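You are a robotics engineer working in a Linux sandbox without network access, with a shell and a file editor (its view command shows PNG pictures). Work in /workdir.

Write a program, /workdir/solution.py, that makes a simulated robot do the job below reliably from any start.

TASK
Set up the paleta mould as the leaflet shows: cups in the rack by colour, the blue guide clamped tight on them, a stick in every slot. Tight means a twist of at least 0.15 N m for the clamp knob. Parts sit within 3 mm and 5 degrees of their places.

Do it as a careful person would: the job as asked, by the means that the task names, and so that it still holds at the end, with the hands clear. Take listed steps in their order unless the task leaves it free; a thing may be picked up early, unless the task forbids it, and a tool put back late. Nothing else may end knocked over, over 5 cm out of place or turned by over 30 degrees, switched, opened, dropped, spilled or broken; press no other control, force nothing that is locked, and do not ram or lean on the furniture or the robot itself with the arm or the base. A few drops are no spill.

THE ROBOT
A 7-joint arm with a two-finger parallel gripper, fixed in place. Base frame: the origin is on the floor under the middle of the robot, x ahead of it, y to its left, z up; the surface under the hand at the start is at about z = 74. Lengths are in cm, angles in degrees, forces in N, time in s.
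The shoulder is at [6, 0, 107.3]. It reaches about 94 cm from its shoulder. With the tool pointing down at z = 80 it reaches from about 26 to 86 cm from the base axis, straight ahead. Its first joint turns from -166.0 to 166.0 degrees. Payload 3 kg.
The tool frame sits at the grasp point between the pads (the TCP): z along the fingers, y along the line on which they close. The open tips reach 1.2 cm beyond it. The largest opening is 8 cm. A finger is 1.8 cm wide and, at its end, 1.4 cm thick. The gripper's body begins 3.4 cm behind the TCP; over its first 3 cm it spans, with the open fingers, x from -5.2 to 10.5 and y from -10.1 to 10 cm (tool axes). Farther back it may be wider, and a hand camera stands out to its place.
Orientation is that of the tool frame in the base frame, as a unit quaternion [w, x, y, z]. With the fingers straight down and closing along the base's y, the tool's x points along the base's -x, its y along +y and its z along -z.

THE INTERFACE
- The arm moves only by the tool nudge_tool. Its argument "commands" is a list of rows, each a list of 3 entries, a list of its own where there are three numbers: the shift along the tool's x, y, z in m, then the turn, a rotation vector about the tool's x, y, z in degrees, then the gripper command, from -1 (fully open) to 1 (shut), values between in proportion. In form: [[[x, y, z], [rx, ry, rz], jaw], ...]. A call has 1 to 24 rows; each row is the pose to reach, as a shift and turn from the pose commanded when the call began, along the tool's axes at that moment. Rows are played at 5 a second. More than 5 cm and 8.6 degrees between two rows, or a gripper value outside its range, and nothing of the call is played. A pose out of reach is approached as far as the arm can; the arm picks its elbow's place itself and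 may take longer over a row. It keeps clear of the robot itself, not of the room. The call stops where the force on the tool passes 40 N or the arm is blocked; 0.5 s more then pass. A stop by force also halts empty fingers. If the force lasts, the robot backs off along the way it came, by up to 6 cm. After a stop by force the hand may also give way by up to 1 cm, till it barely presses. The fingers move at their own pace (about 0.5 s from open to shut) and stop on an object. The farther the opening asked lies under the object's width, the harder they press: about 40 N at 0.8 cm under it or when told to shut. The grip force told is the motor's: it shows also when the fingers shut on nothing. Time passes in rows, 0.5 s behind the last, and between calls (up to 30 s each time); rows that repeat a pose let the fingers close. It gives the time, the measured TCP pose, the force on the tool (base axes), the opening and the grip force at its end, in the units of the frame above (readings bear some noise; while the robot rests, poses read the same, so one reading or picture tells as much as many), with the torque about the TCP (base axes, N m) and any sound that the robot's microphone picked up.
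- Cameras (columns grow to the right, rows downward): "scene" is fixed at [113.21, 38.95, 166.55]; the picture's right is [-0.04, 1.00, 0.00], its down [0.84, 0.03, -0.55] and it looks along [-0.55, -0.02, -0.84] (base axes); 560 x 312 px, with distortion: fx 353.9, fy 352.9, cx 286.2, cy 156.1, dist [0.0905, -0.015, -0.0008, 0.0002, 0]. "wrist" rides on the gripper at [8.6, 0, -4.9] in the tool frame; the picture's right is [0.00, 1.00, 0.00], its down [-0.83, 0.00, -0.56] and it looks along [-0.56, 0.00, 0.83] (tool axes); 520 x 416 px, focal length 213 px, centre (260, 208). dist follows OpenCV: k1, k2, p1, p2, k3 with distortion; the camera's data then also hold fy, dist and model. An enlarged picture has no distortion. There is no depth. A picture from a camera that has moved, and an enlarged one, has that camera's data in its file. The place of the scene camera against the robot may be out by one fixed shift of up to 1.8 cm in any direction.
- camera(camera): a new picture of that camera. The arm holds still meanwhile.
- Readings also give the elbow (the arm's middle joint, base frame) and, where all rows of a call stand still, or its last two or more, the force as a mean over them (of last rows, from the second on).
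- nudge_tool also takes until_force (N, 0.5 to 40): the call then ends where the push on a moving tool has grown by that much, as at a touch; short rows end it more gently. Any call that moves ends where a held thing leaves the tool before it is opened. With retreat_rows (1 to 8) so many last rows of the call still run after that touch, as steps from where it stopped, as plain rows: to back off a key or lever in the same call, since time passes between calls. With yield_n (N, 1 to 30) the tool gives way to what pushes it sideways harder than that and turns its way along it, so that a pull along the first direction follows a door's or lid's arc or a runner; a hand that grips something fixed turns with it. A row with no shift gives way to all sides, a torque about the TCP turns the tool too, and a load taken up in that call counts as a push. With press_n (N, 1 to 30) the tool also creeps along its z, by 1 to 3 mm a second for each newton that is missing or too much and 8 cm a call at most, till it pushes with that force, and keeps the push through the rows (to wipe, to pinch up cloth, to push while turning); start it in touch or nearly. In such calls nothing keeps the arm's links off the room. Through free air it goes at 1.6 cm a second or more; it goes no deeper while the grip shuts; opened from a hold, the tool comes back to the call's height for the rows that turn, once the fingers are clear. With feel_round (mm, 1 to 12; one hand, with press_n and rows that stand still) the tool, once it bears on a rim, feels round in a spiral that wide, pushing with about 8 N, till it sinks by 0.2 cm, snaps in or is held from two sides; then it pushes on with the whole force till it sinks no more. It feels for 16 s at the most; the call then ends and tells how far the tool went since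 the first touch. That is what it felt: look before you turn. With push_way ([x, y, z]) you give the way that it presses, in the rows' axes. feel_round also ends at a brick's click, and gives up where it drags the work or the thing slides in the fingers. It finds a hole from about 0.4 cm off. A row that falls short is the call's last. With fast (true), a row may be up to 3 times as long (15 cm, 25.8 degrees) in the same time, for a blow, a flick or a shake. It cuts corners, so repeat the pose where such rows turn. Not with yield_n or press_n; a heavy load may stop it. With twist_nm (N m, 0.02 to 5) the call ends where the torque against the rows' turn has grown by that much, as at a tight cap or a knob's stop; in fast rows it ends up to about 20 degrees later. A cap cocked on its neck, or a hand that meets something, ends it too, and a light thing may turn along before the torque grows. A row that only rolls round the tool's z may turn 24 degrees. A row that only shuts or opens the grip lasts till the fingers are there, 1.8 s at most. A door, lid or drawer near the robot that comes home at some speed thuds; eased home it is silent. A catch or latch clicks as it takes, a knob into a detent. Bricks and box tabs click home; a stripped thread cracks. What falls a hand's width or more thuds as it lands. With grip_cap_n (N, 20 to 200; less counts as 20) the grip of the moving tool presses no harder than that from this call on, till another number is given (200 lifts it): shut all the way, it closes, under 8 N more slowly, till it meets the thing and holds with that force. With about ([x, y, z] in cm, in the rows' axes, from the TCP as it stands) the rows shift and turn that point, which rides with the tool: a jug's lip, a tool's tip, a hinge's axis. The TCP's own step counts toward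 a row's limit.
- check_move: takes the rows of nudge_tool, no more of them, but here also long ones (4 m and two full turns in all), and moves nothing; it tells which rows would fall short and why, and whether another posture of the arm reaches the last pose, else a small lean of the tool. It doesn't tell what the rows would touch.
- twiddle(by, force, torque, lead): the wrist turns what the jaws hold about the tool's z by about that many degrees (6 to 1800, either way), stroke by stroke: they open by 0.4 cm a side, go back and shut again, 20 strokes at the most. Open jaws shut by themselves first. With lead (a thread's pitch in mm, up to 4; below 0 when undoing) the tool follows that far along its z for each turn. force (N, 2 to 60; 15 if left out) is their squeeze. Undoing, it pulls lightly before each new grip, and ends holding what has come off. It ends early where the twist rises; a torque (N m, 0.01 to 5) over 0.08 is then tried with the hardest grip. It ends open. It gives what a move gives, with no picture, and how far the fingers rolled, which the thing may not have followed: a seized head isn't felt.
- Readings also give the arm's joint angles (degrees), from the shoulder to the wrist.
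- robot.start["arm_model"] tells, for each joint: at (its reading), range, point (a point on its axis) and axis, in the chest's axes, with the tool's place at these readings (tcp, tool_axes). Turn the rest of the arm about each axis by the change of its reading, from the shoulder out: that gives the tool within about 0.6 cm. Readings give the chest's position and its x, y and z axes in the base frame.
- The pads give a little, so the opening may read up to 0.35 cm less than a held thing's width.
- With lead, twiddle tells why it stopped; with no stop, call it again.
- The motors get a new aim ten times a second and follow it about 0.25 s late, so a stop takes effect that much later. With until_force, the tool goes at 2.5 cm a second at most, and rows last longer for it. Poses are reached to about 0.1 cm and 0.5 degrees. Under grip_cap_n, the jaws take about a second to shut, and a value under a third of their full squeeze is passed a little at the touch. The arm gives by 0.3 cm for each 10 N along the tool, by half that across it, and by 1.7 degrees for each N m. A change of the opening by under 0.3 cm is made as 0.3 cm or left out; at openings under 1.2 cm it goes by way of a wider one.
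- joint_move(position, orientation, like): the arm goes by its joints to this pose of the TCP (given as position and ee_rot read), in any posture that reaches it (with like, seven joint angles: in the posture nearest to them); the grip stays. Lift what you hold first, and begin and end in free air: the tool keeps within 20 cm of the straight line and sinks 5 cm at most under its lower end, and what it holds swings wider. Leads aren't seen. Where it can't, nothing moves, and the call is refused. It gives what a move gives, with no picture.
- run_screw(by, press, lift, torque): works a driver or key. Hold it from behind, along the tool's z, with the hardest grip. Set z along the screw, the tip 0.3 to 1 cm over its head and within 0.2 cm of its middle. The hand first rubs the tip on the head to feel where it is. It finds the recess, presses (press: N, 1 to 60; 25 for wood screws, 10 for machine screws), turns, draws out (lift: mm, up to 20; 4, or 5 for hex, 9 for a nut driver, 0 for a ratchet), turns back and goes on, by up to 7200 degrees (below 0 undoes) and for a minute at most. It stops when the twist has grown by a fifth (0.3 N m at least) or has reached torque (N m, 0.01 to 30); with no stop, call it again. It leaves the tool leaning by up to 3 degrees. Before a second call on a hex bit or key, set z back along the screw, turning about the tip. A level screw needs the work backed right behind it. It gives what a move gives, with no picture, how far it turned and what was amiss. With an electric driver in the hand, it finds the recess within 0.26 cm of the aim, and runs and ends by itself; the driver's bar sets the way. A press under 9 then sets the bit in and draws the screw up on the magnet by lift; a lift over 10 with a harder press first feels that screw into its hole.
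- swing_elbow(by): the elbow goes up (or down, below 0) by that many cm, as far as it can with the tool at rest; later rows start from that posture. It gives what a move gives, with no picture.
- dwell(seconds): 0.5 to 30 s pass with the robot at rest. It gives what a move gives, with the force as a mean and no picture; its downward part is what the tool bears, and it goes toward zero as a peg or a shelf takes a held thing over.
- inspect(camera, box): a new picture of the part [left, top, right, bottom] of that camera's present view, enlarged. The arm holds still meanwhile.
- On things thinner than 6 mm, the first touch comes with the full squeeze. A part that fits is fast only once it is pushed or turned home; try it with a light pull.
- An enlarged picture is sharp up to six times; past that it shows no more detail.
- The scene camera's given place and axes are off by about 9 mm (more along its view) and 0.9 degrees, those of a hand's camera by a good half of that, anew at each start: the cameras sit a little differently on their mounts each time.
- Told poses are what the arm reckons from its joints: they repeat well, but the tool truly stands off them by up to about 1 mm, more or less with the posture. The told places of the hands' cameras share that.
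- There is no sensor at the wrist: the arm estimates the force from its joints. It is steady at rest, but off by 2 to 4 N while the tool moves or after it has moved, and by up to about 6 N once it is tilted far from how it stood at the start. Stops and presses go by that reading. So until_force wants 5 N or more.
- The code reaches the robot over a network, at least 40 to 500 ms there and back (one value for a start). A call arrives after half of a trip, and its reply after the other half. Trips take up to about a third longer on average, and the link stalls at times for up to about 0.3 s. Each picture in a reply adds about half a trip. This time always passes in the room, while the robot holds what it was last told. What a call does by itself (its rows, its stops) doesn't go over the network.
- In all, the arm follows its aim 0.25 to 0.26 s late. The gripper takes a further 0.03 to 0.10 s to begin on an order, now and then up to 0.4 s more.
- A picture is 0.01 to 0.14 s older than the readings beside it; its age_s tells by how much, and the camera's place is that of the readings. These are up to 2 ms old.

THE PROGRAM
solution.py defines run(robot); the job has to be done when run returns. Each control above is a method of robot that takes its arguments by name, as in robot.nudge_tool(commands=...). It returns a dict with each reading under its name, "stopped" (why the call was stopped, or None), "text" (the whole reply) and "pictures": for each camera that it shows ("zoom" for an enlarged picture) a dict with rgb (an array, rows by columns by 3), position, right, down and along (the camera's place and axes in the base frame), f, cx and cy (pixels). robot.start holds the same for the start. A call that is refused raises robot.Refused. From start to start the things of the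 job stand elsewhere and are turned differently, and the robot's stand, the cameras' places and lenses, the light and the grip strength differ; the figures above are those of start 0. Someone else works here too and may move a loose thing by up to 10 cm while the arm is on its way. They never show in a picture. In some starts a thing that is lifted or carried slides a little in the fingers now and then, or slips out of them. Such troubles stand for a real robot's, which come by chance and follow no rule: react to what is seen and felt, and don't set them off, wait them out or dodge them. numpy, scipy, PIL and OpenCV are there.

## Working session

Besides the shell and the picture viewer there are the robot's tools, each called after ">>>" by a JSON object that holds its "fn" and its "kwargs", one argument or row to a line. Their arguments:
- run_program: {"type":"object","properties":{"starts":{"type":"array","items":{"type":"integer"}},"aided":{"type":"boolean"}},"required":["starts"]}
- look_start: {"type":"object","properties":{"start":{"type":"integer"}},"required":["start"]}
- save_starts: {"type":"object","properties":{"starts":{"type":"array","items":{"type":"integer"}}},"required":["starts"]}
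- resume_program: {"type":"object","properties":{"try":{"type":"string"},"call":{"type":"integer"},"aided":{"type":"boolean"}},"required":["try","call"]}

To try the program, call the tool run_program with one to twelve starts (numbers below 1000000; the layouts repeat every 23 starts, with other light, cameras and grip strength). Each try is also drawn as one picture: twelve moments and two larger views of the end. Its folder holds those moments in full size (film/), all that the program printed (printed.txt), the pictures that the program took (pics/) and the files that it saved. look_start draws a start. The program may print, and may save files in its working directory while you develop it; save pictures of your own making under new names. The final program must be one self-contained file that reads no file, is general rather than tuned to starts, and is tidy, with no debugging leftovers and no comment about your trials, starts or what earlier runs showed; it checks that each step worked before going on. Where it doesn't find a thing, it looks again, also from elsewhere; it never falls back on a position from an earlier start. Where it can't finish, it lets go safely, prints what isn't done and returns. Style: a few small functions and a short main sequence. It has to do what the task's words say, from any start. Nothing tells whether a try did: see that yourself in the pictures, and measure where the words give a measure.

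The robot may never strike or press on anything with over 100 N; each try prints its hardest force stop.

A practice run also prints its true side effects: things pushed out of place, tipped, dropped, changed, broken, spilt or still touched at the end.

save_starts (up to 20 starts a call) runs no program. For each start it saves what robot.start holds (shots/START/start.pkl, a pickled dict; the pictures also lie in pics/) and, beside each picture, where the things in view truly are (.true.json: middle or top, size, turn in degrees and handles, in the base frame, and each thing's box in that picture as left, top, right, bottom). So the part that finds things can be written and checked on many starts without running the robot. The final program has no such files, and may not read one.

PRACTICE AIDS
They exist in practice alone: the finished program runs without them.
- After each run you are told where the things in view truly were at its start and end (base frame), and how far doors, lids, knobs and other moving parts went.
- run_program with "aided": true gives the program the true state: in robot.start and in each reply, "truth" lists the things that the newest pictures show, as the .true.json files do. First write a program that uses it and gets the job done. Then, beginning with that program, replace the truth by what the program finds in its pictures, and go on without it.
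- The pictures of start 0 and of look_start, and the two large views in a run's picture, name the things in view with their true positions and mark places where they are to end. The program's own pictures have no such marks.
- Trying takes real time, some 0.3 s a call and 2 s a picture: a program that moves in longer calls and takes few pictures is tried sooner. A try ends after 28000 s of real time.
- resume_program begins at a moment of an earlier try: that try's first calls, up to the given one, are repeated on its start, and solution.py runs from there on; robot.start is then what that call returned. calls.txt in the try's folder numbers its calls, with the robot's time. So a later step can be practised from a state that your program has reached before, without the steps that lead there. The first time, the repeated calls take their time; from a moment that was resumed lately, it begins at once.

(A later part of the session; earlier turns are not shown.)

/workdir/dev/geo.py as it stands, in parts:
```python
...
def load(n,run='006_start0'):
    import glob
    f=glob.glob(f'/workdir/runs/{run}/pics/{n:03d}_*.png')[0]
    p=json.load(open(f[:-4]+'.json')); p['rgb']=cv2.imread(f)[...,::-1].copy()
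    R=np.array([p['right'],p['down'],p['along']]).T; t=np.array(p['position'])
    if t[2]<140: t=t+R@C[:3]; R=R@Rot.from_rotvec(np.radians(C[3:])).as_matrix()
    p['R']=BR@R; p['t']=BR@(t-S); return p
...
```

```bash
cd /workdir && cat src/c_arm.py src/d_see.py
```

```text
# ---------------------------------------------------------------- the arm's shape and reach

def hand_balls(opening):
    """Balls (x, y, z, radius) in the tool's frame that stand for fingers, body, camera and mount."""
    balls = []
    for side in (-1, 1):
        pad = opening / 2
        balls += [(x, side * (pad + y), z, 0.4) for x in (-0.5, 0.5) for y in (0.4, 1.0) for z in (0.8, 0.2, -0.4)]
        balls += [(x, side * (pad + y), z, 0.55) for x in (-0.45, 0.45) for y, z in ((1.4, -1.3), (2.0, -2.3), (2.1, -3.1))]
    balls += [(x, y, -4.3, 0.95) for x in (-1.15, 1.15) for y in np.linspace(-9.1, 9.1, 15)]
    balls += [(0, y, z, 2.6) for y in np.linspace(-7.6, 7.6, 7) for z in (-6.3, -9.0)]
    balls += [(x, y, z, 0.6) for x in (-4.75, -3.5) for y in (-1.05, 0, 1.05) for z in (-5.2, -8.0)]
    balls += [(9.3, 0, -6.3, 1.85), (6.8, 0, -7.8, 1.0), (5.0, 0, -8.7, 1.0)]
    balls += [(0, 0, -13.0, 4.7), (0, -6.0, -13.0, 3.6), (0, 8.5, -12.0, 2.2)]
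    return np.array(balls)


def distance_to(boxes, points):
    """The signed distance of each point to the nearest box."""
    nearest = np.full(points.shape[:-1], 99.0)
    for pose, half in boxes:
        out = np.abs((points - pose[:3, 3]) @ pose[:3, :3]) - half
        nearest = np.minimum(nearest, np.linalg.norm(np.maximum(out, 0), axis=-1) + np.minimum(out.max(-1), 0))
    return nearest


def clearance(boxes, poses, balls):
    """For each pose, the least gap between the balls that ride on it and the boxes."""
    poses = np.asarray(poses)
    points = balls[:, :3] @ poses[:, :3, :3].transpose(0, 2, 1) + poses[:, None, :3, 3]
    return (distance_to(boxes, points) - balls[:, 3]).min(1)


class Linkage:
    """Forward and inverse kinematics for many postures at once."""

    def __init__(self, start):
        model = start["arm_model"]
        chest = shift(*start["chest position"])
        chest[:3, :3] = np.transpose(start["chest axes"])
        self.points = carry(chest, model["point"])
        self.axes = unit(np.array(model["axis"]) @ chest[:3, :3].T)
        self.at, self.range = np.array(model["at"]), np.array(model["range"])
        self.tool = shift(*carry(chest, model["tcp"]))
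        self.tool[:3, :3] = Rotation.from_matrix(chest[:3, :3] @ np.transpose(model["tool_axes"])).as_matrix()
        self.shoulder = self.points[1]
        p, a = self.points, self.axes
        forearm = [(22, 0, 5.8), (18, 4.5, 4.8), (13, 7.5, 3.4), (8, 8.5, 3.4), (12, 3, 4.0), (0, 7.5, 5.0), (0, 4, 5.2)]
        self.balls = {
            2: [(*p[2] - d * a[2], 5.8) for d in (1, 7, 13, 19)] + [(*p[3] + d * a[3], 5.5) for d in (-6, -2, 2, 6)],
            3: [(*p[4] - d * a[4], 5.8) for d in (28, 33)],
            4: [(*p[4] - d * a[4] + side * a[5], radius) for d, side, radius in forearm],
            5: [(*p[4], 4.9), (*(p[4] + p[6] - 10.7 * a[6]) / 2, 4.9)] + [(*p[6] - d * a[6], 4.6) for d in (7, 11, 15)]}

    def frames(self, joints):
        """How each link has moved since the start, for rows of joint angles."""
        moved, frames = np.eye(4), []
        for i in range(7):
            spin = Rotation.from_rotvec(np.outer(joints[:, i] - self.at[i], self.axes[i]), degrees=True).as_matrix()
            step = np.tile(np.eye(4), (len(joints), 1, 1))
            step[:, :3, :3], step[:, :3, 3] = spin, self.points[i] - spin @ self.points[i]
            moved = moved @ step
            frames.append(moved)
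        return frames

    def poses(self, joints):
        return self.frames(joints)[6] @ self.tool

    def solve(self, poses):
        """The elbow-up joint angles for each tool pose, and whether they reach it."""
        poses = np.asarray(poses)
        bearing = np.degrees(np.arctan2(*(poses[:, :3, 3] - self.shoulder).T[1::-1]))
        joints = np.tile([0.0, 30, 0, 95, 0, 55, 0], (len(poses), 1))
        joints[:, 0] = bearing
        joints[:, 6] = bearing - np.degrees(np.arctan2(-poses[:, 0, 1], poses[:, 1, 1]))
        free = [0, 1, 3, 4, 5, 6]
        for damping in np.geomspace(8, 0.02, 22):
            frames = self.frames(joints)
            now = frames[6] @ self.tool
            spin = Rotation.from_matrix(poses[:, :3, :3] @ now[:, :3, :3].transpose(0, 2, 1)).as_rotvec()
            miss = np.concatenate([poses[:, :3, 3] - now[:, :3, 3], 20 * spin], 1)
            axes = np.stack([frames[i][:, :3, :3] @ self.axes[i] for i in free], 1)
            pivots = np.stack([frames[i][:, :3, :3] @ self.points[i] + frames[i][:, :3, 3] for i in free], 1)
            rates = np.concatenate([np.cross(axes, now[:, None, :3, 3] - pivots), 20 * axes], 2)
            step = np.linalg.solve(rates @ rates.transpose(0, 2, 1) + damping ** 2 * np.eye(6), rates @ miss[..., None])
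            joints[:, free] += np.clip(np.degrees(step[..., 0]), -25, 25)
            joints[:, 3] = np.maximum(joints[:, 3], 31)
        joints[:, 6] = (joints[:, 6] - self.range[6].mean() + 180) % 360 + self.range[6].mean() - 180
        spare = np.array([8, 3, 0, 12, 60, 12, 14])
        inside = (joints > self.range[:, 0] + spare) & (joints < self.range[:, 1] - spare)
        return joints, (np.linalg.norm(miss, axis=1) < 0.05) & inside.all(1)

    def clearance(self, boxes, joints):
        frames = self.frames(joints)
        return np.min([clearance(boxes, frames[i], np.array(balls)) for i, balls in self.balls.items()], 0)


# ---------------------------------------------------------------- moving and looking

class Arm:
    """The robot, in absolute poses, with its corrected cameras."""

    def __init__(self, robot):
        self.robot = robot
        self.linkage = Linkage(robot.start)
        self.opening = 8.0
        self.mounts = []
        self.skew = {"wrist": np.eye(4), "scene": np.eye(4)}
        self.gain = {"wrist": np.ones(3), "scene": np.ones(3)}
        self.note(robot.start)
        self.steady(robot.start["pictures"]["wrist"])

    def note(self, reply):
        w, x, y, z = reply["ee_rot"]
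        self.pose = shift(*reply["position"])
        self.pose[:3, :3] = Rotation.from_quat([x, y, z, w]).as_matrix()
        self.joints, self.width = np.array(reply["joint angles"]), reply["width"]
        self.steadied = False
        return reply

    def steady(self, picture):
        """Takes the tool's pose from the hand camera's place, which is told with less noise."""
        camera = camera_pose(picture)
        if not self.steadied:
            self.mounts.append(inv(self.pose) @ camera)
        mount = np.mean(self.mounts, 0)
        mount[:3, :3] = Rotation.from_matrix(mount[:3, :3]).as_matrix()
        self.pose, self.steadied = camera @ inv(mount), True

    def follow(self, poses, **options):
        """Moves through the poses; gives the reason for a stop, or None."""
        for first in range(0, len(poses), 24):
            steps = [inv(self.pose) @ pose for pose in poses[first:first + 24]]
            rows = [[(step[:3, 3] / 100).tolist(), rotvec(step).tolist(), 1 - self.opening / 4] for step in steps]
            reply = self.note(self.robot.nudge_tool(commands=rows, **options))
            if reply["stopped"]:
                return reply["stopped"]
        return None

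    def line(self, pose, step=3.0, **options):
        return self.follow(between(self.pose, pose, step) + [pose], **options)

    def rise(self, height, step=3.0):
        return self.line(shift(z=height) @ self.pose, step)

    def jaws(self, opening, **options):
        self.opening = float(np.clip(opening, 0, 8))
        self.follow([self.pose] * 3, **options)

    def raise_elbow(self):
        if abs(self.joints[2]) > 8:
            self.note(self.robot.swing_elbow(by=15))

    def look(self, camera="wrist"):
        picture = self.robot.camera(camera=camera)["pictures"][camera]
        if camera == "wrist":
            self.steady(picture)
        return View(self, camera, picture)

    def zoom(self, view, points, margin=8):
        """An enlarged picture of the points, or the view itself where that gains nothing."""
        size = np.array(view.rgb.shape[1::-1])
        pixels = view.project(np.reshape(points, (-1, 3)))
        low, high = np.clip(pixels.min(0) - margin, 0, size), np.clip(pixels.max(0) + margin, 0, size)
        if (high - low).min() < 4 or ((high - low) / size).max() > 0.85:
            return view
        half = np.maximum((high - low) / 2, size / 12)
        middle = np.clip((low + high) / 2, half, size - half)
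        frame = [int(v) for v in (*middle - half, *middle + half)]
        return View(self, view.camera, self.robot.inspect(camera=view.camera, box=frame)["pictures"]["zoom"])


# ---------------------------------------------------------------- pictures

def camera_pose(picture):
    pose = shift(*picture["position"])
    pose[:3, :3] = Rotation.from_matrix(np.transpose([picture[k] for k in ("right", "down", "along")])).as_matrix()
    return pose


class View:
    """One picture with its camera."""

    def __init__(self, arm, camera, picture):
        self.arm, self.camera, self.rgb = arm, camera, picture["rgb"]
        self.told, self.tool, self.width = camera_pose(picture), arm.pose, arm.width
        self.focal = np.array([picture["f"], picture.get("fy", picture["f"])])
        self.centre = np.array([picture["cx"], picture["cy"]]) - 0.5
        self.dist = picture.get("dist")
        self.tints = {}

    @property
    def pose(self):
        return self.told @ self.arm.skew[self.camera]

    def project(self, points):
        local = carry(inv(self.pose), points)
        flat = np.clip(local[..., :2] / np.maximum(local[..., 2:], 1e-3), -9, 9)
        if self.dist is not None:
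            k1, k2, p1, p2, k3 = self.dist
            x, y = flat[..., 0], flat[..., 1]
            r = np.minimum(x * x + y * y, 1.5)
            flat = flat * (1 + r * (k1 + r * (k2 + r * k3)))[..., None] + np.stack(
                [2 * p1 * x * y + p2 * (r + 2 * x * x), p1 * (r + 2 * y * y) + 2 * p2 * x * y], -1)
        return flat * self.focal + self.centre

    def scale(self, points):
        """Pixels to the cm at the points."""
        return self.focal[0] / np.linalg.norm(points - self.pose[:3, 3], axis=-1)

    def sees(self, points):
        """Which points lie in the picture and are not hidden by the hand that carries the camera."""
        pixels = self.project(points)
        seen = ((pixels > 2) & (pixels < np.array(self.rgb.shape[1::-1]) - 3)).all(-1)
        if self.camera == "wrist":
            eye, local = carry(inv(self.tool), self.pose[:3, 3]), carry(inv(self.tool), points)
            for x in (1.0, 0.0, -1.0):
                share = (x - eye[0]) / np.minimum(local[..., 0] - eye[0], -1e-3)
                hit = eye + share[..., None] * (local - eye)
                aside = np.abs(hit[..., 1]) - self.width / 2
                finger = (aside > -0.1) & (aside < 1.6 + 0.5 * np.maximum(-hit[..., 2], 0)) & (hit[..., 2] < 1.35)
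                seen &= ~((share < 1) & (finger | (hit[..., 2] < -2.9)))
        return seen

    def sample(self, image, points):
        return pick(image, self.project(points))

    def tint(self, name):
        """A map of how much each pixel looks like the named material; 0.5 is the border."""
        if name not in self.tints:
            self.tints[name] = tint(self.rgb * self.arm.gain[self.camera], name).astype(np.float32)
        return self.tints[name]


def pick(image, pixels):
    """The image's values at pixels of any array shape."""
    flat = np.float32(pixels).reshape(-1, 2)
    padded = np.concatenate([flat, np.zeros((-len(flat) % 256, 2), np.float32)]).reshape(-1, 256, 2)
    values = cv2.remap(image, padded, None, cv2.INTER_LINEAR, borderMode=cv2.BORDER_REPLICATE)
    return values.reshape(-1, *image.shape[2:])[:len(flat)].reshape(*pixels.shape[:-1], *image.shape[2:])


def tint(rgb, name):
    rgb = cv2.GaussianBlur(np.float32(rgb), (0, 0), 0.7)
    r, g, b = np.moveaxis(rgb, -1, 0)
    top = rgb.max(-1) + 6

    def ramp(value, low, high):
        return np.clip((value - low) / (high - low), 0, 1)

    if name == "any":
        return np.sqrt(rgb / 255)
    if name == "warm":
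        return (r - b) / (r + b + 6)
    if name == "red":
        return ramp((r - np.maximum(g, b)) / top, 0.3, 0.6)
    if name == "yellow":
        return ramp((np.minimum(g, 1.6 * r - g) - b) / top, 0.36, 0.6)
    if name == "green":
        return ramp((g - np.maximum(r, b)) / top, 0.03, 0.27)
    if name == "purple":
        return ramp((np.minimum(r, b) - g) / top, 0.02, 0.22)
    if name == "blue":
        return ramp((b - g) / top, 0.06, 0.22) * ramp((g - r) / top, -0.12, -0.04) * ramp((2 * g - r - b) / top, 0.0, -0.08)
    raise ValueError(name)


def balance(view, rack):
    """Sets the camera's colour gains so that the board's wood has its usual colour."""
    points = carry(rack, grid(np.arange(-10, 21.0), np.arange(-38, 39.0), [0.0]).reshape(-1, 3))
    colours = view.sample(np.float32(view.rgb), points[view.sees(points)])
    warm = (colours[:, 0] - colours[:, 2]) / (colours[:, 0] + colours[:, 2] + 6)
    colours = colours[(warm > np.percentile(warm, 45)) & (warm < np.percentile(warm, 85))]
    view.arm.gain[view.camera] = WOOD / np.median(colours[colours[:, 1] >= np.median(colours[:, 1])], 0)
    view.tints = {}


# ---------------------------------------------------------------- fitting edges

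def along(edges, spacing):
    """Points spread along the edges, and the way each edge runs."""
    counts = np.round(np.linalg.norm(edges[:, 1] - edges[:, 0], axis=1) / spacing + 0.3).astype(int)
    which = np.repeat(np.arange(len(edges)), counts)
    share = (np.arange(len(which)) - np.repeat(np.cumsum(counts) - counts, counts) + 0.5) / counts[which]
    ways = edges[which, 1] - edges[which, 0]
    return edges[which, 0] + ways * share[:, None], unit(ways)


def silhouette(view, pose, corners):
    """The edges that bound a convex body in the picture; the body lies to their left."""
    hull = corners[cv2.convexHull(np.float32(view.project(carry(pose, corners))), clockwise=True, returnPoints=False)[:, 0]]
    return np.stack([hull, np.roll(hull, -1, 0)], 1)


def snap(view, pose, edges, material, reach):
    """Searches across the edges, up to reach cm, for where the picture shows them."""
    points, ways = along(edges, max(0.2, np.linalg.norm(edges[:, 1] - edges[:, 0], axis=1).sum() / 300))
    seen = view.sees(carry(pose, points))
    points, ways = points[seen], ways[seen]
    if len(points) < 4:
        return None
    pixels, scale = view.project(carry(pose, points)), view.scale(carry(pose, points))
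    run = unit(view.project(carry(pose, points + 0.02 * ways)) - pixels)
    normal = np.stack([-run[:, 1], run[:, 0]], 1)
    span = np.maximum(reach * scale, 2.5)
    offsets = span[:, None] * np.linspace(-1, 1, 25)
    spots = pixels[:, None] + offsets[..., None] * normal[:, None]
    gap = np.maximum(span / 10, 0.8)[:, None, None] * normal[:, None]
    image = view.tint(material)
    step = sum(pick(image, spots + k * run[:, None] - gap) - pick(image, spots + k * run[:, None] + gap) for k in (-1.5, 0, 1.5)) / 3
    step = 3 * np.linalg.norm(step, axis=-1) if step.ndim == 3 else np.maximum(step, 0)
    best = np.clip((step * (1 - 0.5 * np.linspace(-1, 1, 25) ** 2)).argmax(1), 1, 23)
    rows = np.arange(len(best))
    before, peak, after = step[rows, best - 1], step[rows, best], step[rows, best + 1]
    nudge = np.clip((after - before) / np.maximum(4 * peak - 2 * (before + after), 1e-4), -1, 1)
    found = pixels + (offsets[rows, best] + nudge * span / 12)[:, None] * normal
    return points, found, normal, np.clip(peak / 0.25, 0, 1), 1 / np.maximum(scale * reach / 5, 0.6)


def fit(views, pose, shape, spread, reaches, about=np.eye(4)):
    """Moves a pose till the shape's edges meet the pictures' edges.

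    shape(view, pose) lists (edges, material); spread holds the expected errors of the three shifts
    and turns, in the frame `about` of the thing, with 0 for those that stay. Gives the pose and the
    share of the edges that was found.
    """
    spread = np.array(spread, float)
    free, values, base, back = spread > 0, np.zeros(np.count_nonzero(spread)), pose @ about, inv(about)

    def posed(values):
        full = np.zeros(6)
        full[free] = values * spread[free]
        return base @ shift(*full[:3]) @ turn(*full[3:]) @ back

    def misses(values):
        moved = posed(values)
        return np.concatenate([((view.project(carry(moved, points)) - found) * normal).sum(1) * sharpness
                               for view, (points, found, normal, _, sharpness) in matches])

    share = 0.0
    for reach in reaches:
        matches = [(view, snap(view, pose, edges, material, reach)) for view in views for edges, material in shape(view, pose)]
        matches = [(view, match) for view, match in matches if match]
        if not matches:
            return pose, 0.0
        strength = np.concatenate([match[3] for _, match in matches])
        miss = misses(values)
        slope = np.stack([misses(values + 1e-3 * row) - miss for row in np.eye(len(values))], 1) / 1e-3
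        step = np.zeros(len(values))
        for softness in (4, 2, 1.5, 1, 1):
            weight = strength / (1 + ((miss + slope @ step) / softness) ** 2) ** 2
            step = -np.linalg.solve((slope.T * weight) @ slope + 4 * np.eye(len(values)), (slope.T * weight) @ miss + 4 * values)
        values = values + step
        pose, share = posed(values), np.mean(strength * (np.abs(miss + slope @ step) < 1.5))
    return pose, share


def fixed(edges, material="any"):
    return lambda view, pose: [(edges, material)]
```

```bash
cd /workdir && cat src/e_survey.py src/g_bench.py dev/t3.py dev/lib.py dev/shots.py dev/m.py
```

```text
# ---------------------------------------------------------------- the board and what is fixed on it

def overhead(view, material, pose, half, cell):
    """A material's map as seen from above on the plane of pose; rows run along x."""
    axis = np.arange(-half, half + cell / 2, cell)
    points = carry(pose, grid(axis, axis, [0.0])[:, :, 0])
    return view.sample(view.tint(material), points), view.sees(points)


def best_match(picture, pattern, cell, yaws):
    """The level pose, from the picture's middle, at which the pattern fits best, and how well."""
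    size, best = len(picture), (-1.0, None)
    pattern = np.float32(pattern - pattern.mean())
    for yaw in yaws:
        turned = cv2.warpAffine(picture, cv2.getRotationMatrix2D(((size - 1) / 2,) * 2, -yaw, 1), (size, size),
                                borderMode=cv2.BORDER_REPLICATE)
        _, score, _, corner = cv2.minMaxLoc(cv2.matchTemplate(turned, pattern, cv2.TM_CCORR) / (pattern ** 2).sum())
        if score > best[0]:
            best = score, turn(z=yaw) @ shift(*(np.array(corner[::-1]) + np.array(pattern.shape) / 2 - size / 2) * cell)
    return best[1], best[0]


def find_board(view):
    """The rack's frame, roughly: a warm board on a cool table, with the blue guide on the label's side."""
    x, y = np.moveaxis(grid(np.arange(-24, 24.1), np.arange(-48, 48.1)), -1, 0)
    pattern = np.where((np.abs(x) < 16.4) & (np.abs(y) < 39.9), np.where(np.abs(y) < 16, 0.5, 1.0), 0.0)
    plane = shift(z=BOARD_HEIGHT)
    warm, seen = overhead(view, "warm", plane, 130, 1.0)
    pose, score = best_match(np.where(seen, np.clip(warm, -0.1, 0.25), np.float32(0.03)), pattern, 1.0, np.arange(0, 180, 3))
    if score < 0.12:
        return None
    middle = plane @ pose
    balance(view, middle @ shift(-5.4))
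    guide = spot_guide(view, middle @ shift(z=2))
    if guide is None:
        return None
    rack = middle @ turn(z=0 if (inv(middle) @ guide)[0, 3] > 0 else 180) @ shift(-5.4)
    return fit([view], rack, fixed(BOARD_EDGES, "warm"), (3, 3, 0, 0, 0, 3), (3, 1.5, 0.8))[0]


def find_leaflet(view, rack):
    """The leaflet's foot: where a pale panel that faces the board stands out most from what is round it."""
    points, ways = along(LEAFLET_EDGES, 2.5)
    outward = np.cross(ways, LEAFLET_FACE[:3, 2])
    spots = grid(np.arange(-30, -8, 0.7), np.arange(-42, 42, 0.7), [-TABLE_DROP]).reshape(-1, 1, 3)
    pale, best = view.tint("any").min(-1) + view.tint("any")[..., 0], (-9, None)
    for yaw in np.arange(-16, 17, 2):
        inner, outer = (carry(rack, spots + carry(turn(z=yaw), points + side * outward)) for side in (-0.7, 0.7))
        score = (np.clip(view.sample(pale, inner) - view.sample(pale, outer), -0.15, 0.25) * view.sees(outer)).mean(1)
        if score.max() > best[0]:
            best = score.max(), rack @ level(spots[score.argmax(), 0], yaw)
    return best[1] if best[0] > 0.05 else None


def find_dots(view, pose, reach):
    """The pixel of each of the guide's dark dots near where pose puts it; NaN where there is none."""
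    patch = grid(*[np.arange(-reach - 0.6, reach + 0.61, 0.04)] * 2, [0.0])[:, :, 0]
    middle, found = len(patch) // 2, np.full((len(DOTS), 2), np.nan)
    for i, dot in enumerate(DOTS):
        values = view.sample(view.tint("any")[..., 2].copy(), carry(pose, dot + patch)) ** 2
        ground = np.percentile(values, 75)
        dark = np.clip((ground - values) / max(ground - np.percentile(values, 3), 1e-3), 0, 1)
        count, labels, stats, centres = cv2.connectedComponentsWithStats(np.uint8(dark > 0.5))
        round_ones = [k for k in range(1, count) if 170 < stats[k, 4] < 420 and 14 < stats[k, 2:4].min() and stats[k, 2:4].max() < 26]
        if round_ones and values.min() < 0.8 * ground:
            k = min(round_ones, key=lambda k: np.linalg.norm(centres[k] - middle))
            weight = np.clip(dark * 1.6 - 0.3, 0, 1) * cv2.dilate(np.uint8(labels == k), np.ones((5, 5)))
            spot = carry(pose, dot + (patch * weight[..., None]).sum((0, 1)) / weight.sum())
            if view.sees(spot + 0.4 * np.array([X, -X, Y, -Y])).all():
                found[i] = view.project(spot)
    return found


def spot_guide(view, near, half=26):
    """The guide's pose, roughly, on the plane of near."""
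    x, y = np.moveaxis(grid(np.arange(-5, 5.1, 0.25), np.arange(-17, 17.1, 0.25)), -1, 0)
    blue, seen = overhead(view, "blue", near, half, 0.25)
    pose, score = best_match(blue * seen, (np.abs(x) < 3.4) & (np.abs(y) < 15.25), 0.25, np.arange(-90, 90, 1.5))
    return near @ pose if score > 0.15 else None


def calibrate(arm, views, guesses):
    """Finds how the hand camera truly sits, and the guide's pose, from views of the guide's dots."""
    dots = [find_dots(view, guess, 0.7) for view, guess in zip(views, guesses)]
    if sum(np.isfinite(found[:, 0]).sum() >= 8 for found in dots) < 3:
        return None

    def misses(values):
        arm.skew["wrist"] = shift(*values[:3]) @ turn(*values[3:6])
        points = carry(guesses[0] @ shift(*values[6:9]) @ turn(z=values[9]), DOTS)
        return np.concatenate([np.nan_to_num((view.project(points) - found) / view.scale(points)[:, None] / 0.02).ravel()
                               for view, found in zip(views, dots)] + [values[:6] / 0.6, values[8:9] / 0.1])

    values = least_squares(misses, np.zeros(10)).x
    values = least_squares(misses, values, loss="soft_l1").x
    left = np.abs(misses(values))
    return guesses[0] @ shift(*values[6:9]) @ turn(z=values[9]) if np.median(left[left > 0]) < 2 else None


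# ---------------------------------------------------------------- the bench: what stands where, and safe ways between

class Bench:
    """What is known about the table, and moves that keep clear of it."""

    def __init__(self, robot):
        self.arm = Arm(robot)
        self.rack = self.leaflet = self.holder = None
        self.things = []
        self.held = None
        self.unsurveyed = True

    def obstacles(self, without=()):
        boxes = [box(self.rack, *corners) for corners in [TABLE, BOARD] + RACK_BOXES]
        boxes.append(box(self.leaflet @ LEAFLET_FACE, (-LEAFLET_HEIGHT / 2, -LEAFLET_WIDTH / 2, -0.5),
                         (LEAFLET_HEIGHT / 2, LEAFLET_WIDTH / 2, 0.3)))
        boxes.append(box(self.leaflet, (-20, -LEAFLET_WIDTH / 2, 0), (-8, LEAFLET_WIDTH / 2, 20)))
        if self.unsurveyed:
            return boxes + [box(self.rack, (-14, -55, 0), (30, 45, 12))]
        boxes.append(box(self.holder, *HOLDER))
        return boxes + [box(thing.pose, *corners) for thing in self.things
                        if thing not in without and thing is not self.held for corners in thing.kind.boxes]

    def gaps(self, poses, joints, boxes, opening=None):
        """The gaps that the hand with its load, and the arm, leave at each pose."""
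        balls = hand_balls(self.arm.width if opening is None else opening)
        if self.held:
            load = self.held.kind.balls
            balls = np.concatenate([balls, np.column_stack([carry(self.held.in_hand, load[:, :3]), load[:, 3]])])
        return clearance(boxes, poses, balls), self.arm.linkage.clearance(boxes, joints)

    def route(self, goal, height):
        """Three legs to the goal: up to that height, across by the joints, and down."""
        arm = self.arm
        high = [shift(z=max(height - pose[2, 3], 0)) @ pose for pose in (arm.pose, goal)]
        legs = [between(arm.pose, high[0], 3), None, between(high[1], goal, 3)]
        joints, reached = arm.linkage.solve([arm.pose] + legs[0] + [high[1]] + legs[2])
        split = len(legs[0]) + 1
        joints[:split, 6] += np.round((arm.joints[6] - joints[:split, 6]) / 360) * 360
        change = joints[split] - joints[split - 1]
        count = int((np.abs(change) / [3, 3, 5, 5, 6, 6, 6]).max()) + 1
        across = joints[split - 1] + np.outer(np.arange(1, count + 1) / count, change)
        legs[1] = list(arm.linkage.poses(across[:-1])) + [high[1]]
        return legs, np.concatenate([joints[:split], across, joints[split + 1:]]), reached[split:].all()

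    def travel(self, goal):
        """Goes to a pose in free air by the lowest clear way."""
        arm, boxes, best = self.arm, self.obstacles(), (-99, None)
        lowest = min(arm.pose[2, 3], goal[2, 3])
        for height in lowest + np.array([0, 2, 4, 6, 9, 12, 16, 21, 27, 34, 42]):
            legs, joints, reached = self.route(goal, height)
            hand, links = self.gaps([arm.pose] + sum(legs, []), joints, boxes)
            spare = min(hand.min() - min(1.5, hand[0] - 0.05, hand[-1] - 0.05), links.min() - min(3, links[0] - 0.2, links[-1] - 0.2))
            if reached and spare > best[0]:
                best = spare, legs
            if best[0] >= 0:
                break
        if best[0] < -0.7:
            raise Trouble("no clear way for the arm")
        for leg in best[1]:
            if apart(arm.pose, leg[-1]) > 0.25 or np.linalg.norm(rotvec(inv(arm.pose) @ leg[-1])) > 0.5:
                stop = arm.follow([pose for a, b in zip([arm.pose] + leg, leg) for pose in between(a, b, 4.6, 8)])
                if stop:
                    raise Trouble(f"a move was stopped: {stop}")
                if leg is best[1][1]:
                    arm.raise_elbow()

    def bearing(self, point):
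        return heading(point - self.arm.linkage.shoulder)

    def view_of(self, point, distance, yaw, lean=0.0):
        """Looks at a point with the hand camera, from as near to the wished stand as the arm can."""
        mount, stands = self.arm.mounts[0], []
        for farther, swing, tilt in itertools.product((0, 4, 9, 16), (0, 20, -20, 45, -45, 80, -80), (0, 12, -12, 26)):
            pose = downward((0, 0, 0), self.bearing(point) + yaw + swing, lean + tilt)
            pose[:3, 3] = point - carry(pose @ mount, (distance + farther) * Z)
            stands.append((farther / 4 + abs(swing) / 20 + abs(tilt) / 12, pose))
        poses = [pose for _, pose in sorted(stands, key=lambda stand: stand[0])]
        joints, reached = self.arm.linkage.solve(poses)
        hand, links = self.gaps(poses, joints, self.obstacles())
        good = np.flatnonzero(reached & (hand > 2) & (links > (5 if self.unsurveyed else 3)))
        if not len(good):
            raise Trouble("no place to look from")
        self.travel(poses[good[0]])
        return self.arm.look()


def survey(bench):
    arm = bench.arm
    arm.rise(max(116 - arm.pose[2, 3], 1))
    scene = arm.look("scene")
    bench.rack = find_board(scene)
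    bench.leaflet = find_leaflet(scene, bench.rack)
    guide, views, guesses, racks = bench.rack @ shift(14, 0, 2), [], [], []
    for distance, yaw, lean in ((28, 0, 0), (27, 70, 0), (27, -70, 0), (30, 0, -20)):
        view = bench.view_of(carry(bench.rack, (8, 0, 3)), distance, yaw, lean)
        if not views:
            balance(view, bench.rack)
        guess = spot_guide(view, guide)
        print(pz(inv(guide) @ guess), arm.joints)
        views.append(arm.zoom(view, carry(guess, DOTS), 12))
        guesses.append(guess)
        racks.append(arm.zoom(view, carry(guess @ shift(-14, 0, -2), RACK_EDGES)))
    guide = calibrate(arm, views, guesses)
    print('skew', pz(arm.skew['wrist']), 'guide', pz(guide))
    rack, share = fit(racks, guide @ shift(-14, 0, -2), fixed(RACK_EDGES), (1, 1, 0, 0, 0, 1), (0.6, 0.3, 0.15, 0.1))
    print('rack', pz(inv(guide) @ rack), share)
    bench.rack = rack
    over = []
    for point, yaw in (((5, -28, 3), 60), ((5, -30, 3), 0), ((5, -32, 3), -60), ((14, 18, 0), -50), ((14, 18, 0), 50)):
        over.append(bench.view_of(carry(rack, point), 36, yaw, -5))
        print(pz(inv(rack) @ arm.pose), arm.joints)
    scene = arm.look("scene")
    zs = [arm.zoom(scene, carry(rack, RACK_EDGES), 20), arm.zoom(scene, carry(bench.leaflet, LEAFLET_EDGES))]
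    import pickle
    robot, arm.robot = arm.robot, None
    strip = lambda v: {k: x for k, x in v.__dict__.items() if k not in ('arm', 'tints')}
    pickle.dump(dict(skew=arm.skew, gain=arm.gain, mounts=arm.mounts, rack=rack, guide=guide, leaflet=bench.leaflet, **{k: [strip(v) for v in vs] for k, vs in dict(views=views, racks=racks, over=over, scene=[scene] + zs).items()}), open('log.pkl', 'wb'))

def pz(P): return np.r_[P[:3,3],rotvec(P)].round(2)

def run(robot):
    import sys, contextlib
    np.set_printoptions(suppress=True)
    with open('out.txt','w') as f, contextlib.redirect_stdout(f):
        survey(Bench(robot))
import glob, pickle, json, sys, numpy as np, cv2
np.set_printoptions(suppress=True,linewidth=170,precision=2)
for f in sorted(glob.glob('/workdir/src/[a-y]_*.py')): exec(compile(open(f).read(),f,'exec'))
sys.path.insert(0,'/workdir/dev')
import shots
class Still:
    def __init__(s,n): s.start=shots.start(n)
def true_rack(n):
    o,U,V=shots.board(n); return level(o+[0,0,75.2],heading(V))
def draw(im,view,pose,edges,c=(255,0,255),k=1):
    for e in (view.project(carry(pose,edges))+.5)*k-.5:
        if np.abs(e).max()<5000: cv2.line(im,tuple((e[0]*16).astype(int)),tuple((e[1]*16).astype(int)),c,1,cv2.LINE_AA,4)
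def big(view,k=1): return cv2.resize(view.rgb,None,fx=k,fy=k,interpolation=cv2.INTER_CUBIC if k>=1 else cv2.INTER_AREA)
def save(ims,cols,name='a'):
    h=max(i.shape[0] for i in ims); w=max(i.shape[1] for i in ims)
    ims=[np.pad(i,((0,h-i.shape[0]),(0,w-i.shape[1]),(0,0))) for i in ims]
    while len(ims)%cols: ims.append(np.zeros_like(ims[0]))
    cv2.imwrite(f'/workdir/v/{name}.png',np.vstack([np.hstack(ims[i:i+cols]) for i in range(0,len(ims),cols)])[...,::-1])
def pz(P): return np.r_[P[:3,3],rotvec(P)].round(2)
import pickle, json, numpy as np, cv2
def truth(s):
    T={}
    for c in ('scene','wrist'):
        for t in json.load(open(f'/workdir/shots/{s}/pics/000_{c}.true.json'))['things']: T[(t['name'],tuple(t['centre']))]=t
    return list(T.values())
def board(s):
    st=[t for t in truth(s%23) if 'stick' in t['name'] and t['tilt']==2]
    c=np.mean([t['centre'] for t in st],0); yaw=st[0]['yaw']
    if s%23==14: c=np.array([-18.8,59.3,0])
    a=np.radians(yaw); U=np.array([np.cos(a),np.sin(a),0]); V=np.array([np.sin(a),-np.cos(a),0])
    return c*[1,1,0]-29.758*U-2.353*V,U,V
def start(s): return pickle.load(open(f'/workdir/shots/{s}/start.pkl','rb'))
def proj(p,X):
    R=np.array([p['right'],p['down'],p['along']]).T; Y=(X-p['position'])@R
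    x,y=Y[...,0]/Y[...,2],Y[...,1]/Y[...,2]
    k1,k2,p1,p2,k3=p.get('dist',np.zeros(5)); r=x*x+y*y; k=1+k1*r+k2*r*r+k3*r**3
    x,y=x*k+2*p1*x*y+p2*(r+2*x*x),y*k+p1*(r+2*y*y)+2*p2*x*y
    return np.stack([p['f']*x+p['cx']-.5,p.get('fy',p['f'])*y+p['cy']-.5],-1)
if __name__=='__main__':
    ims=[]
    for s in range(23):
        o,U,V=board(s); p=start(s)['pictures']['scene']; sc=3.6
        A,B=np.meshgrid(np.arange(-70,65,1/sc),np.arange(-30,45,1/sc))
        X=o+A[...,None]*U+B[...,None]*V+[0,0,75]
        uv=proj(p,X).astype(np.float32); im=cv2.remap(p['rgb'],uv[...,0],uv[...,1],cv2.INTER_CUBIC)
        r=np.hypot(X[...,0]-6,X[...,1])
        for rr,c in ((79,(255,255,0)),(88,(255,0,0))): im[abs(r-rr)<.15]=c
        for u in range(-70,65,10):
            for v in range(-30,45,10): cv2.circle(im,(int((u+70)*sc),int((v+30)*sc)),1,(255,0,255),-1)
        sh=np.array([6,0,0])-o
        cv2.putText(im,'%d sh %.1f %.1f'%(s,sh@U,sh@V),(250,15),0,.5,(255,255,255)); ims.append(im)
    ims.append(ims[0]*0)
    cv2.imwrite('/workdir/v/a.png',np.vstack([np.hstack(ims[i:i+4]) for i in range(0,24,4)])[...,::-1])
import sys, cv2, numpy as np
# usage: m.py out cols scale files...
out,cols,sc=sys.argv[1],int(sys.argv[2]),float(sys.argv[3])
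ims=[]
for f in sys.argv[4:]:
    im=cv2.imread(f); im=cv2.resize(im,None,fx=sc,fy=sc,interpolation=cv2.INTER_CUBIC if sc>1 else cv2.INTER_AREA)
    cv2.putText(im,f.split('/')[-1][:-4],(3,14),0,.5,(0,255,255),1); ims.append(im)
h=max(i.shape[0] for i in ims); w=max(i.shape[1] for i in ims)
ims=[np.pad(i,((0,h-i.shape[0]),(0,w-i.shape[1]),(0,0))) for i in ims]
while len(ims)%cols: ims.append(np.zeros_like(ims[0]))
cv2.imwrite(out,np.vstack([np.hstack(ims[i:i+cols]) for i in range(0,len(ims),cols)]))
```

```bash
cd /workdir && ls runs/009_start2 runs/009_start2/pics; cat runs/009_start{2,7,8,9}/out.txt; python3 -c "
import json
print(json.dumps(json.load(open('shots/2/pics/000_scene.true.json')))[:2500])"; nproc; free -g
```

```text
runs/009_start2:
calls.txt
film
film.png
log.pkl
out.txt
pics
printed.txt
solution.py

runs/009_start2/pics:
000_scene.json
000_scene.png
000_wrist.json
000_wrist.png
002_scene.json
002_scene.png
006_wrist.json
006_wrist.png
007_zoom.json
007_zoom.png
011_wrist.json
011_wrist.png
012_zoom.json
012_zoom.png
013_zoom.json
013_zoom.png
017_wrist.json
017_wrist.png
018_zoom.json
018_zoom.png
019_zoom.json
019_zoom.png
024_wrist.json
024_wrist.png
025_zoom.json
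025_zoom.png
026_zoom.json
026_zoom.png
029_wrist.json
029_wrist.png
031_wrist.json
031_wrist.png
034_wrist.json
034_wrist.png
038_wrist.json
038_wrist.png
042_wrist.json
042_wrist.png
043_scene.json
043_scene.png
044_zoom.json
044_zoom.png
045_zoom.json
045_zoom.png
[-1.5  -0.25  0.    0.    0.   -0.  ] [ 33.7  15.9  10.3 114.2  -3.6  50.2   2.5]
[-1.25 -0.25  0.    0.    0.   -0.  ] [ 22.2  26.3  18.  100.8  -9.8  54.6 -69.5]
[-1.75  0.    0.    0.    0.   -0.  ] [ 50.7  24.8  -1.8 101.6   0.9  53.5  74.8]
[-1.25 -0.25  0.    0.    0.   -0.  ] [38.2 38.9  8.  70.1 -4.7 91.6  2.4]
skew [-0.03 -0.04  0.28  0.41  0.4  -0.62] guide [58.04 49.48 77.12  0.    0.   45.5 ]
rack [-13.99   0.03  -2.     0.     0.    -0.05] 0.83649516
[  -2.92  -33.42   28.78   51.73 -167.46    2.35] [  8.6  21.3   5.7  94.   -7.1  66.9 -63. ]
[  -3.4   -25.62   28.92  -41.16 -170.19   -1.71] [ 16.5  15.2   1.9 102.   -0.6  67.8   0.5]
[   4.89  -22.54   28.9  -123.34 -126.24   -5.94] [24.4 24.7 -2.2 88.7  6.2 68.7 63.4]
[   6.39   23.86   25.94  -56.83 -165.54   -2.18] [50.  28.2 16.  88.6 -3.6 67.2 58.3]
[   9.57    9.53   25.77   90.93 -150.15    3.56] [ 33.4  29.6  23.8  88.2 -16.5  68.5 -46.5]
[-1.25  0.5   0.    0.    0.   -0.  ] [  1.6   5.4  -8.2 128.6   0.8  46.1  -0.7]
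[-0.5   0.25  0.    0.    0.   -0.  ] [ -8.2  13.9  -4.8 118.1   1.7  48.3 -77. ]
[-1.25  1.5   0.    0.    0.   -0.  ] [ 13.7  14.2 -14.9 118.2   5.3  47.9  72.3]
[-1.  1.  0.  0.  0. -0.] [ 0.2 24.5 -7.9 93.2  2.7 82.5 -2. ]
skew [ 0.38 -0.23  0.98 -0.45  0.01 -0.16] guide [70.94 -6.06 77.07  0.    0.   -0.37]
rack [-13.99  -0.01  -2.     0.     0.    -0.01] 0.84204674
[  -3.36  -32.38   28.92   43.34 -169.73    1.75] [-23.5  13.8 -15.5 105.4  -1.   63.4 -66.4]
[  -2.85  -25.12   28.9   -49.01 -168.19   -1.69] [-15.9   8.7 -17.7 111.6   2.6  65.   -1.9]
[   5.67  -22.65   28.91 -128.53 -120.5    -5.94] [-10.5  18.4 -19.9  99.3  12.1  66.2  59.3]
[   6.82   23.98   25.73  -59.11 -165.04   -1.97] [ 14.9  15.1   1.4 107.4   3.9  60.5  54.1]
[   9.27    9.89   25.89   88.29 -151.65    3.49] [ -0.4  14.8   5.4 107.7  -6.1  60.8 -52. ]
[-1.    2.25  0.    0.    0.    0.  ] [ 26.5  23.7  21.1 104.  -10.1  54.2   6.3]
[-0.75  2.25  0.    0.    0.    0.  ] [ 24.3  33.3  19.9  90.1 -12.7  58.9 -67.7]
[-0.75  2.5   0.    0.    0.    0.  ] [50.8 31.6 -0.1 90.5  0.2 58.1 75. ]
[-0.75  2.5   0.    0.    0.    0.  ] [ 40.9  52.5   9.7  46.9  -7.  101.2   2.3]
skew [ 0.38 -0.17 -0.22 -0.31 -0.66  0.81] guide [58.08 56.4  77.18  0.    0.   43.74]
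rack [-13.99  -0.01  -2.     0.     0.     0.01] 0.8725765
[  -2.05  -34.1    28.94   61.25 -164.3     2.75] [ 10.1  25.1  10.9  88.3  -9.8  69.4 -60.9]
[  -3.83  -26.78   28.87  -31.11 -172.34   -1.52] [17.6 18.3  6.3 97.7 -2.  69.1  1.2]
[   3.6   -22.74   28.89 -115.65 -133.08   -4.66] [26.6 27.4  1.  84.2  4.  70.3 64.3]
[   6.23   23.08   26.    -50.54 -168.     -2.49] [55.  42.9 15.5 64.6 -6.5 76.2 58.1]
[  10.37    9.43   25.89   96.39 -146.89    4.05] [ 49.8  43.    9.5  63.5 -10.7  77.3 -50.7]
[-1.25  1.5   0.    0.    0.   -0.  ] [ 57.6  13.7  -7.1 116.6   2.4  49.7  -1.9]
[-0.25  0.5   0.    0.    0.   -0.  ] [ 46.6  22.2  -1.1 105.3   0.3  52.6 -75.5]
[-0.5  2.   0.   0.   0.  -0. ] [ 73.7  23.2 -19.3 105.4   9.4  52.9  69.3]
[-0.75  1.5   0.    0.    0.   -0.  ] [57.7 36.3 -9.7 74.6  5.  90.  -3. ]
skew [-0.21  0.95 -0.44  0.06  0.43 -0.41] guide [50.98 56.61 77.17  0.    0.   45.28]
rack [-14.01   0.02  -2.     0.     0.     0.01] 0.7338878
[  -1.72  -34.21   28.9    63.04 -163.77    2.84] [ 32.9  15.1 -12.7 103.2  -1.3  63.8 -66.2]
[  -3.76  -27.02   29.13  -29.15 -172.7    -1.37] [ 39.2   8.9 -14.1 110.7   2.4  65.6  -2. ]
[   3.54  -22.96   29.02 -114.57 -133.79   -4.57] [ 48.1  18.2 -20.1  99.4  11.4  66.2  59.9]
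[   5.95   22.62   26.07  -45.65 -168.79   -2.62] [70.4 33.4 -1.  78.8  5.5 70.8 52.6]
[  11.08    9.4    26.03  100.95 -144.26    4.55] [ 54.2  34.1   8.3  78.1  -9.2  71.  -50.8]
{"time_s": 0.0, "things": [{"name": "red paleta cup", "centre": [66.5, 19.2, 79.6], "size": [5.1, 2.5, 8.8], "yaw": -148.0, "tilt": 0, "foot_top_z": [75.2, 84.0], "box": [249, 170, 267, 202]}, {"name": "paleta stick", "centre": [35.2, 60.0, 80.9], "size": [1.0, 0.2, 11.4], "yaw": 135.0, "tilt": 2, "foot_top_z": [75.2, 86.6], "box": [348, 87, 351, 108]}, {"name": "red paleta cup", "centre": [89.7, 13.4, 76.4], "size": [5.1, 2.5, 8.8], "yaw": -49.0, "tilt": 88, "foot_top_z": [73.7, 79.1], "box": [240, 252, 270, 294]}, {"name": "paleta stick", "centre": [31.0, 55.8, 80.9], "size": [1.0, 0.2, 11.4], "yaw": 135.0, "tilt": 2, "foot_top_z": [75.2, 86.6], "box": [333, 83, 336, 102]}, {"name": "yellow paleta cup", "centre": [59.0, 20.6, 79.6], "size": [5.1, 2.5, 8.8], "yaw": 2.0, "tilt": 0, "foot_top_z": [75.2, 84.0], "box": [252, 151, 264, 176]}, {"name": "paleta stick", "centre": [32.3, 63.0, 80.9], "size": [1.0, 0.2, 11.4], "yaw": 135.0, "tilt": 2, "foot_top_z": [75.2, 86.6], "box": [352, 81, 355, 102]}, {"name": "yellow paleta cup", "centre": [79.2, 34.8, 79.6], "size": [5.1, 2.5, 8.8], "yaw": -57.0, "tilt": 0, "foot_top_z": [75.2, 84.0], "box": [318, 192, 337, 225]}, {"name": "paleta stick", "centre": [28.0, 58.7, 80.9], "size": [1.0, 0.2, 11.4], "yaw": 135.0, "tilt": 2, "foot_top_z": [75.2, 86.6], "box": [338, 78, 340, 98]}, {"name": "green paleta cup", "centre": [81.6, 23.6, 79.6], "size": [5.1, 2.5, 8.8], "yaw": 139.0, "tilt": 0, "foot_top_z": [75.2, 84.0], "box": [280, 207, 297, 243]}, {"name": "paleta stick", "centre": [29.3, 65.9, 80.9], "size": [1.0, 0.2, 11.4], "yaw": 135.0, "tilt": 2, "foot_top_z":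 [75.2, 86.6], "box": [356, 77, 360, 97]}, {"name": "green paleta cup", "centre": [73.5, 10.1, 79.6], "size": [5.1, 2.5, 8.8], "yaw": -84.0, "tilt": 0, "foot_top_z": [75.2, 84.0], "box": [219, 197, 242, 227]}, {"name": "paleta stick", "centre": [25.1, 61.7, 80.9], "size": [1.0, 0.2, 11.4], "yaw": 135.0, "tilt": 2, "foot_top_z": [75.2, 86.6], "box": [342, 73, 345, 93]}, {"name": "purple paleta cup", "centre": [68.5, 29.8, 79.6], "size": [5.1, 2.5, 8.8], "yaw": -158.0, "tilt": 0, "foot_top_z": [75.2, 84.0], "box": [289, 167, 306, 199]}, {"name": "paleta stick", "centre": [26.3, 68.9, 80.9], "size": [1.0, 0.2, 11.4], "yaw": 135.0, "tilt": 2, "foot_top_z": [75.2, 86.6], "box": [360, 72, 364, 92]}, {"name": "purple paleta cup", "centre": [78.6, 16.5, 79.6], "size": [5.1, 2.5, 8.8], "yaw": 64.0, "tilt": 0, "foot_top_z": [75.2, 84.0], "box": [247, 207, 269, 237]}, 
2
               total        used        free      shared  buff/cache   available
Mem:               3           0           3           0           0           3
Swap:              0           0           0
```

```bash
cd /workdir && python3 dev/m.py v/a.png 4 0.8 runs/009_start2/pics/*.png
```

```text
(no output)
```

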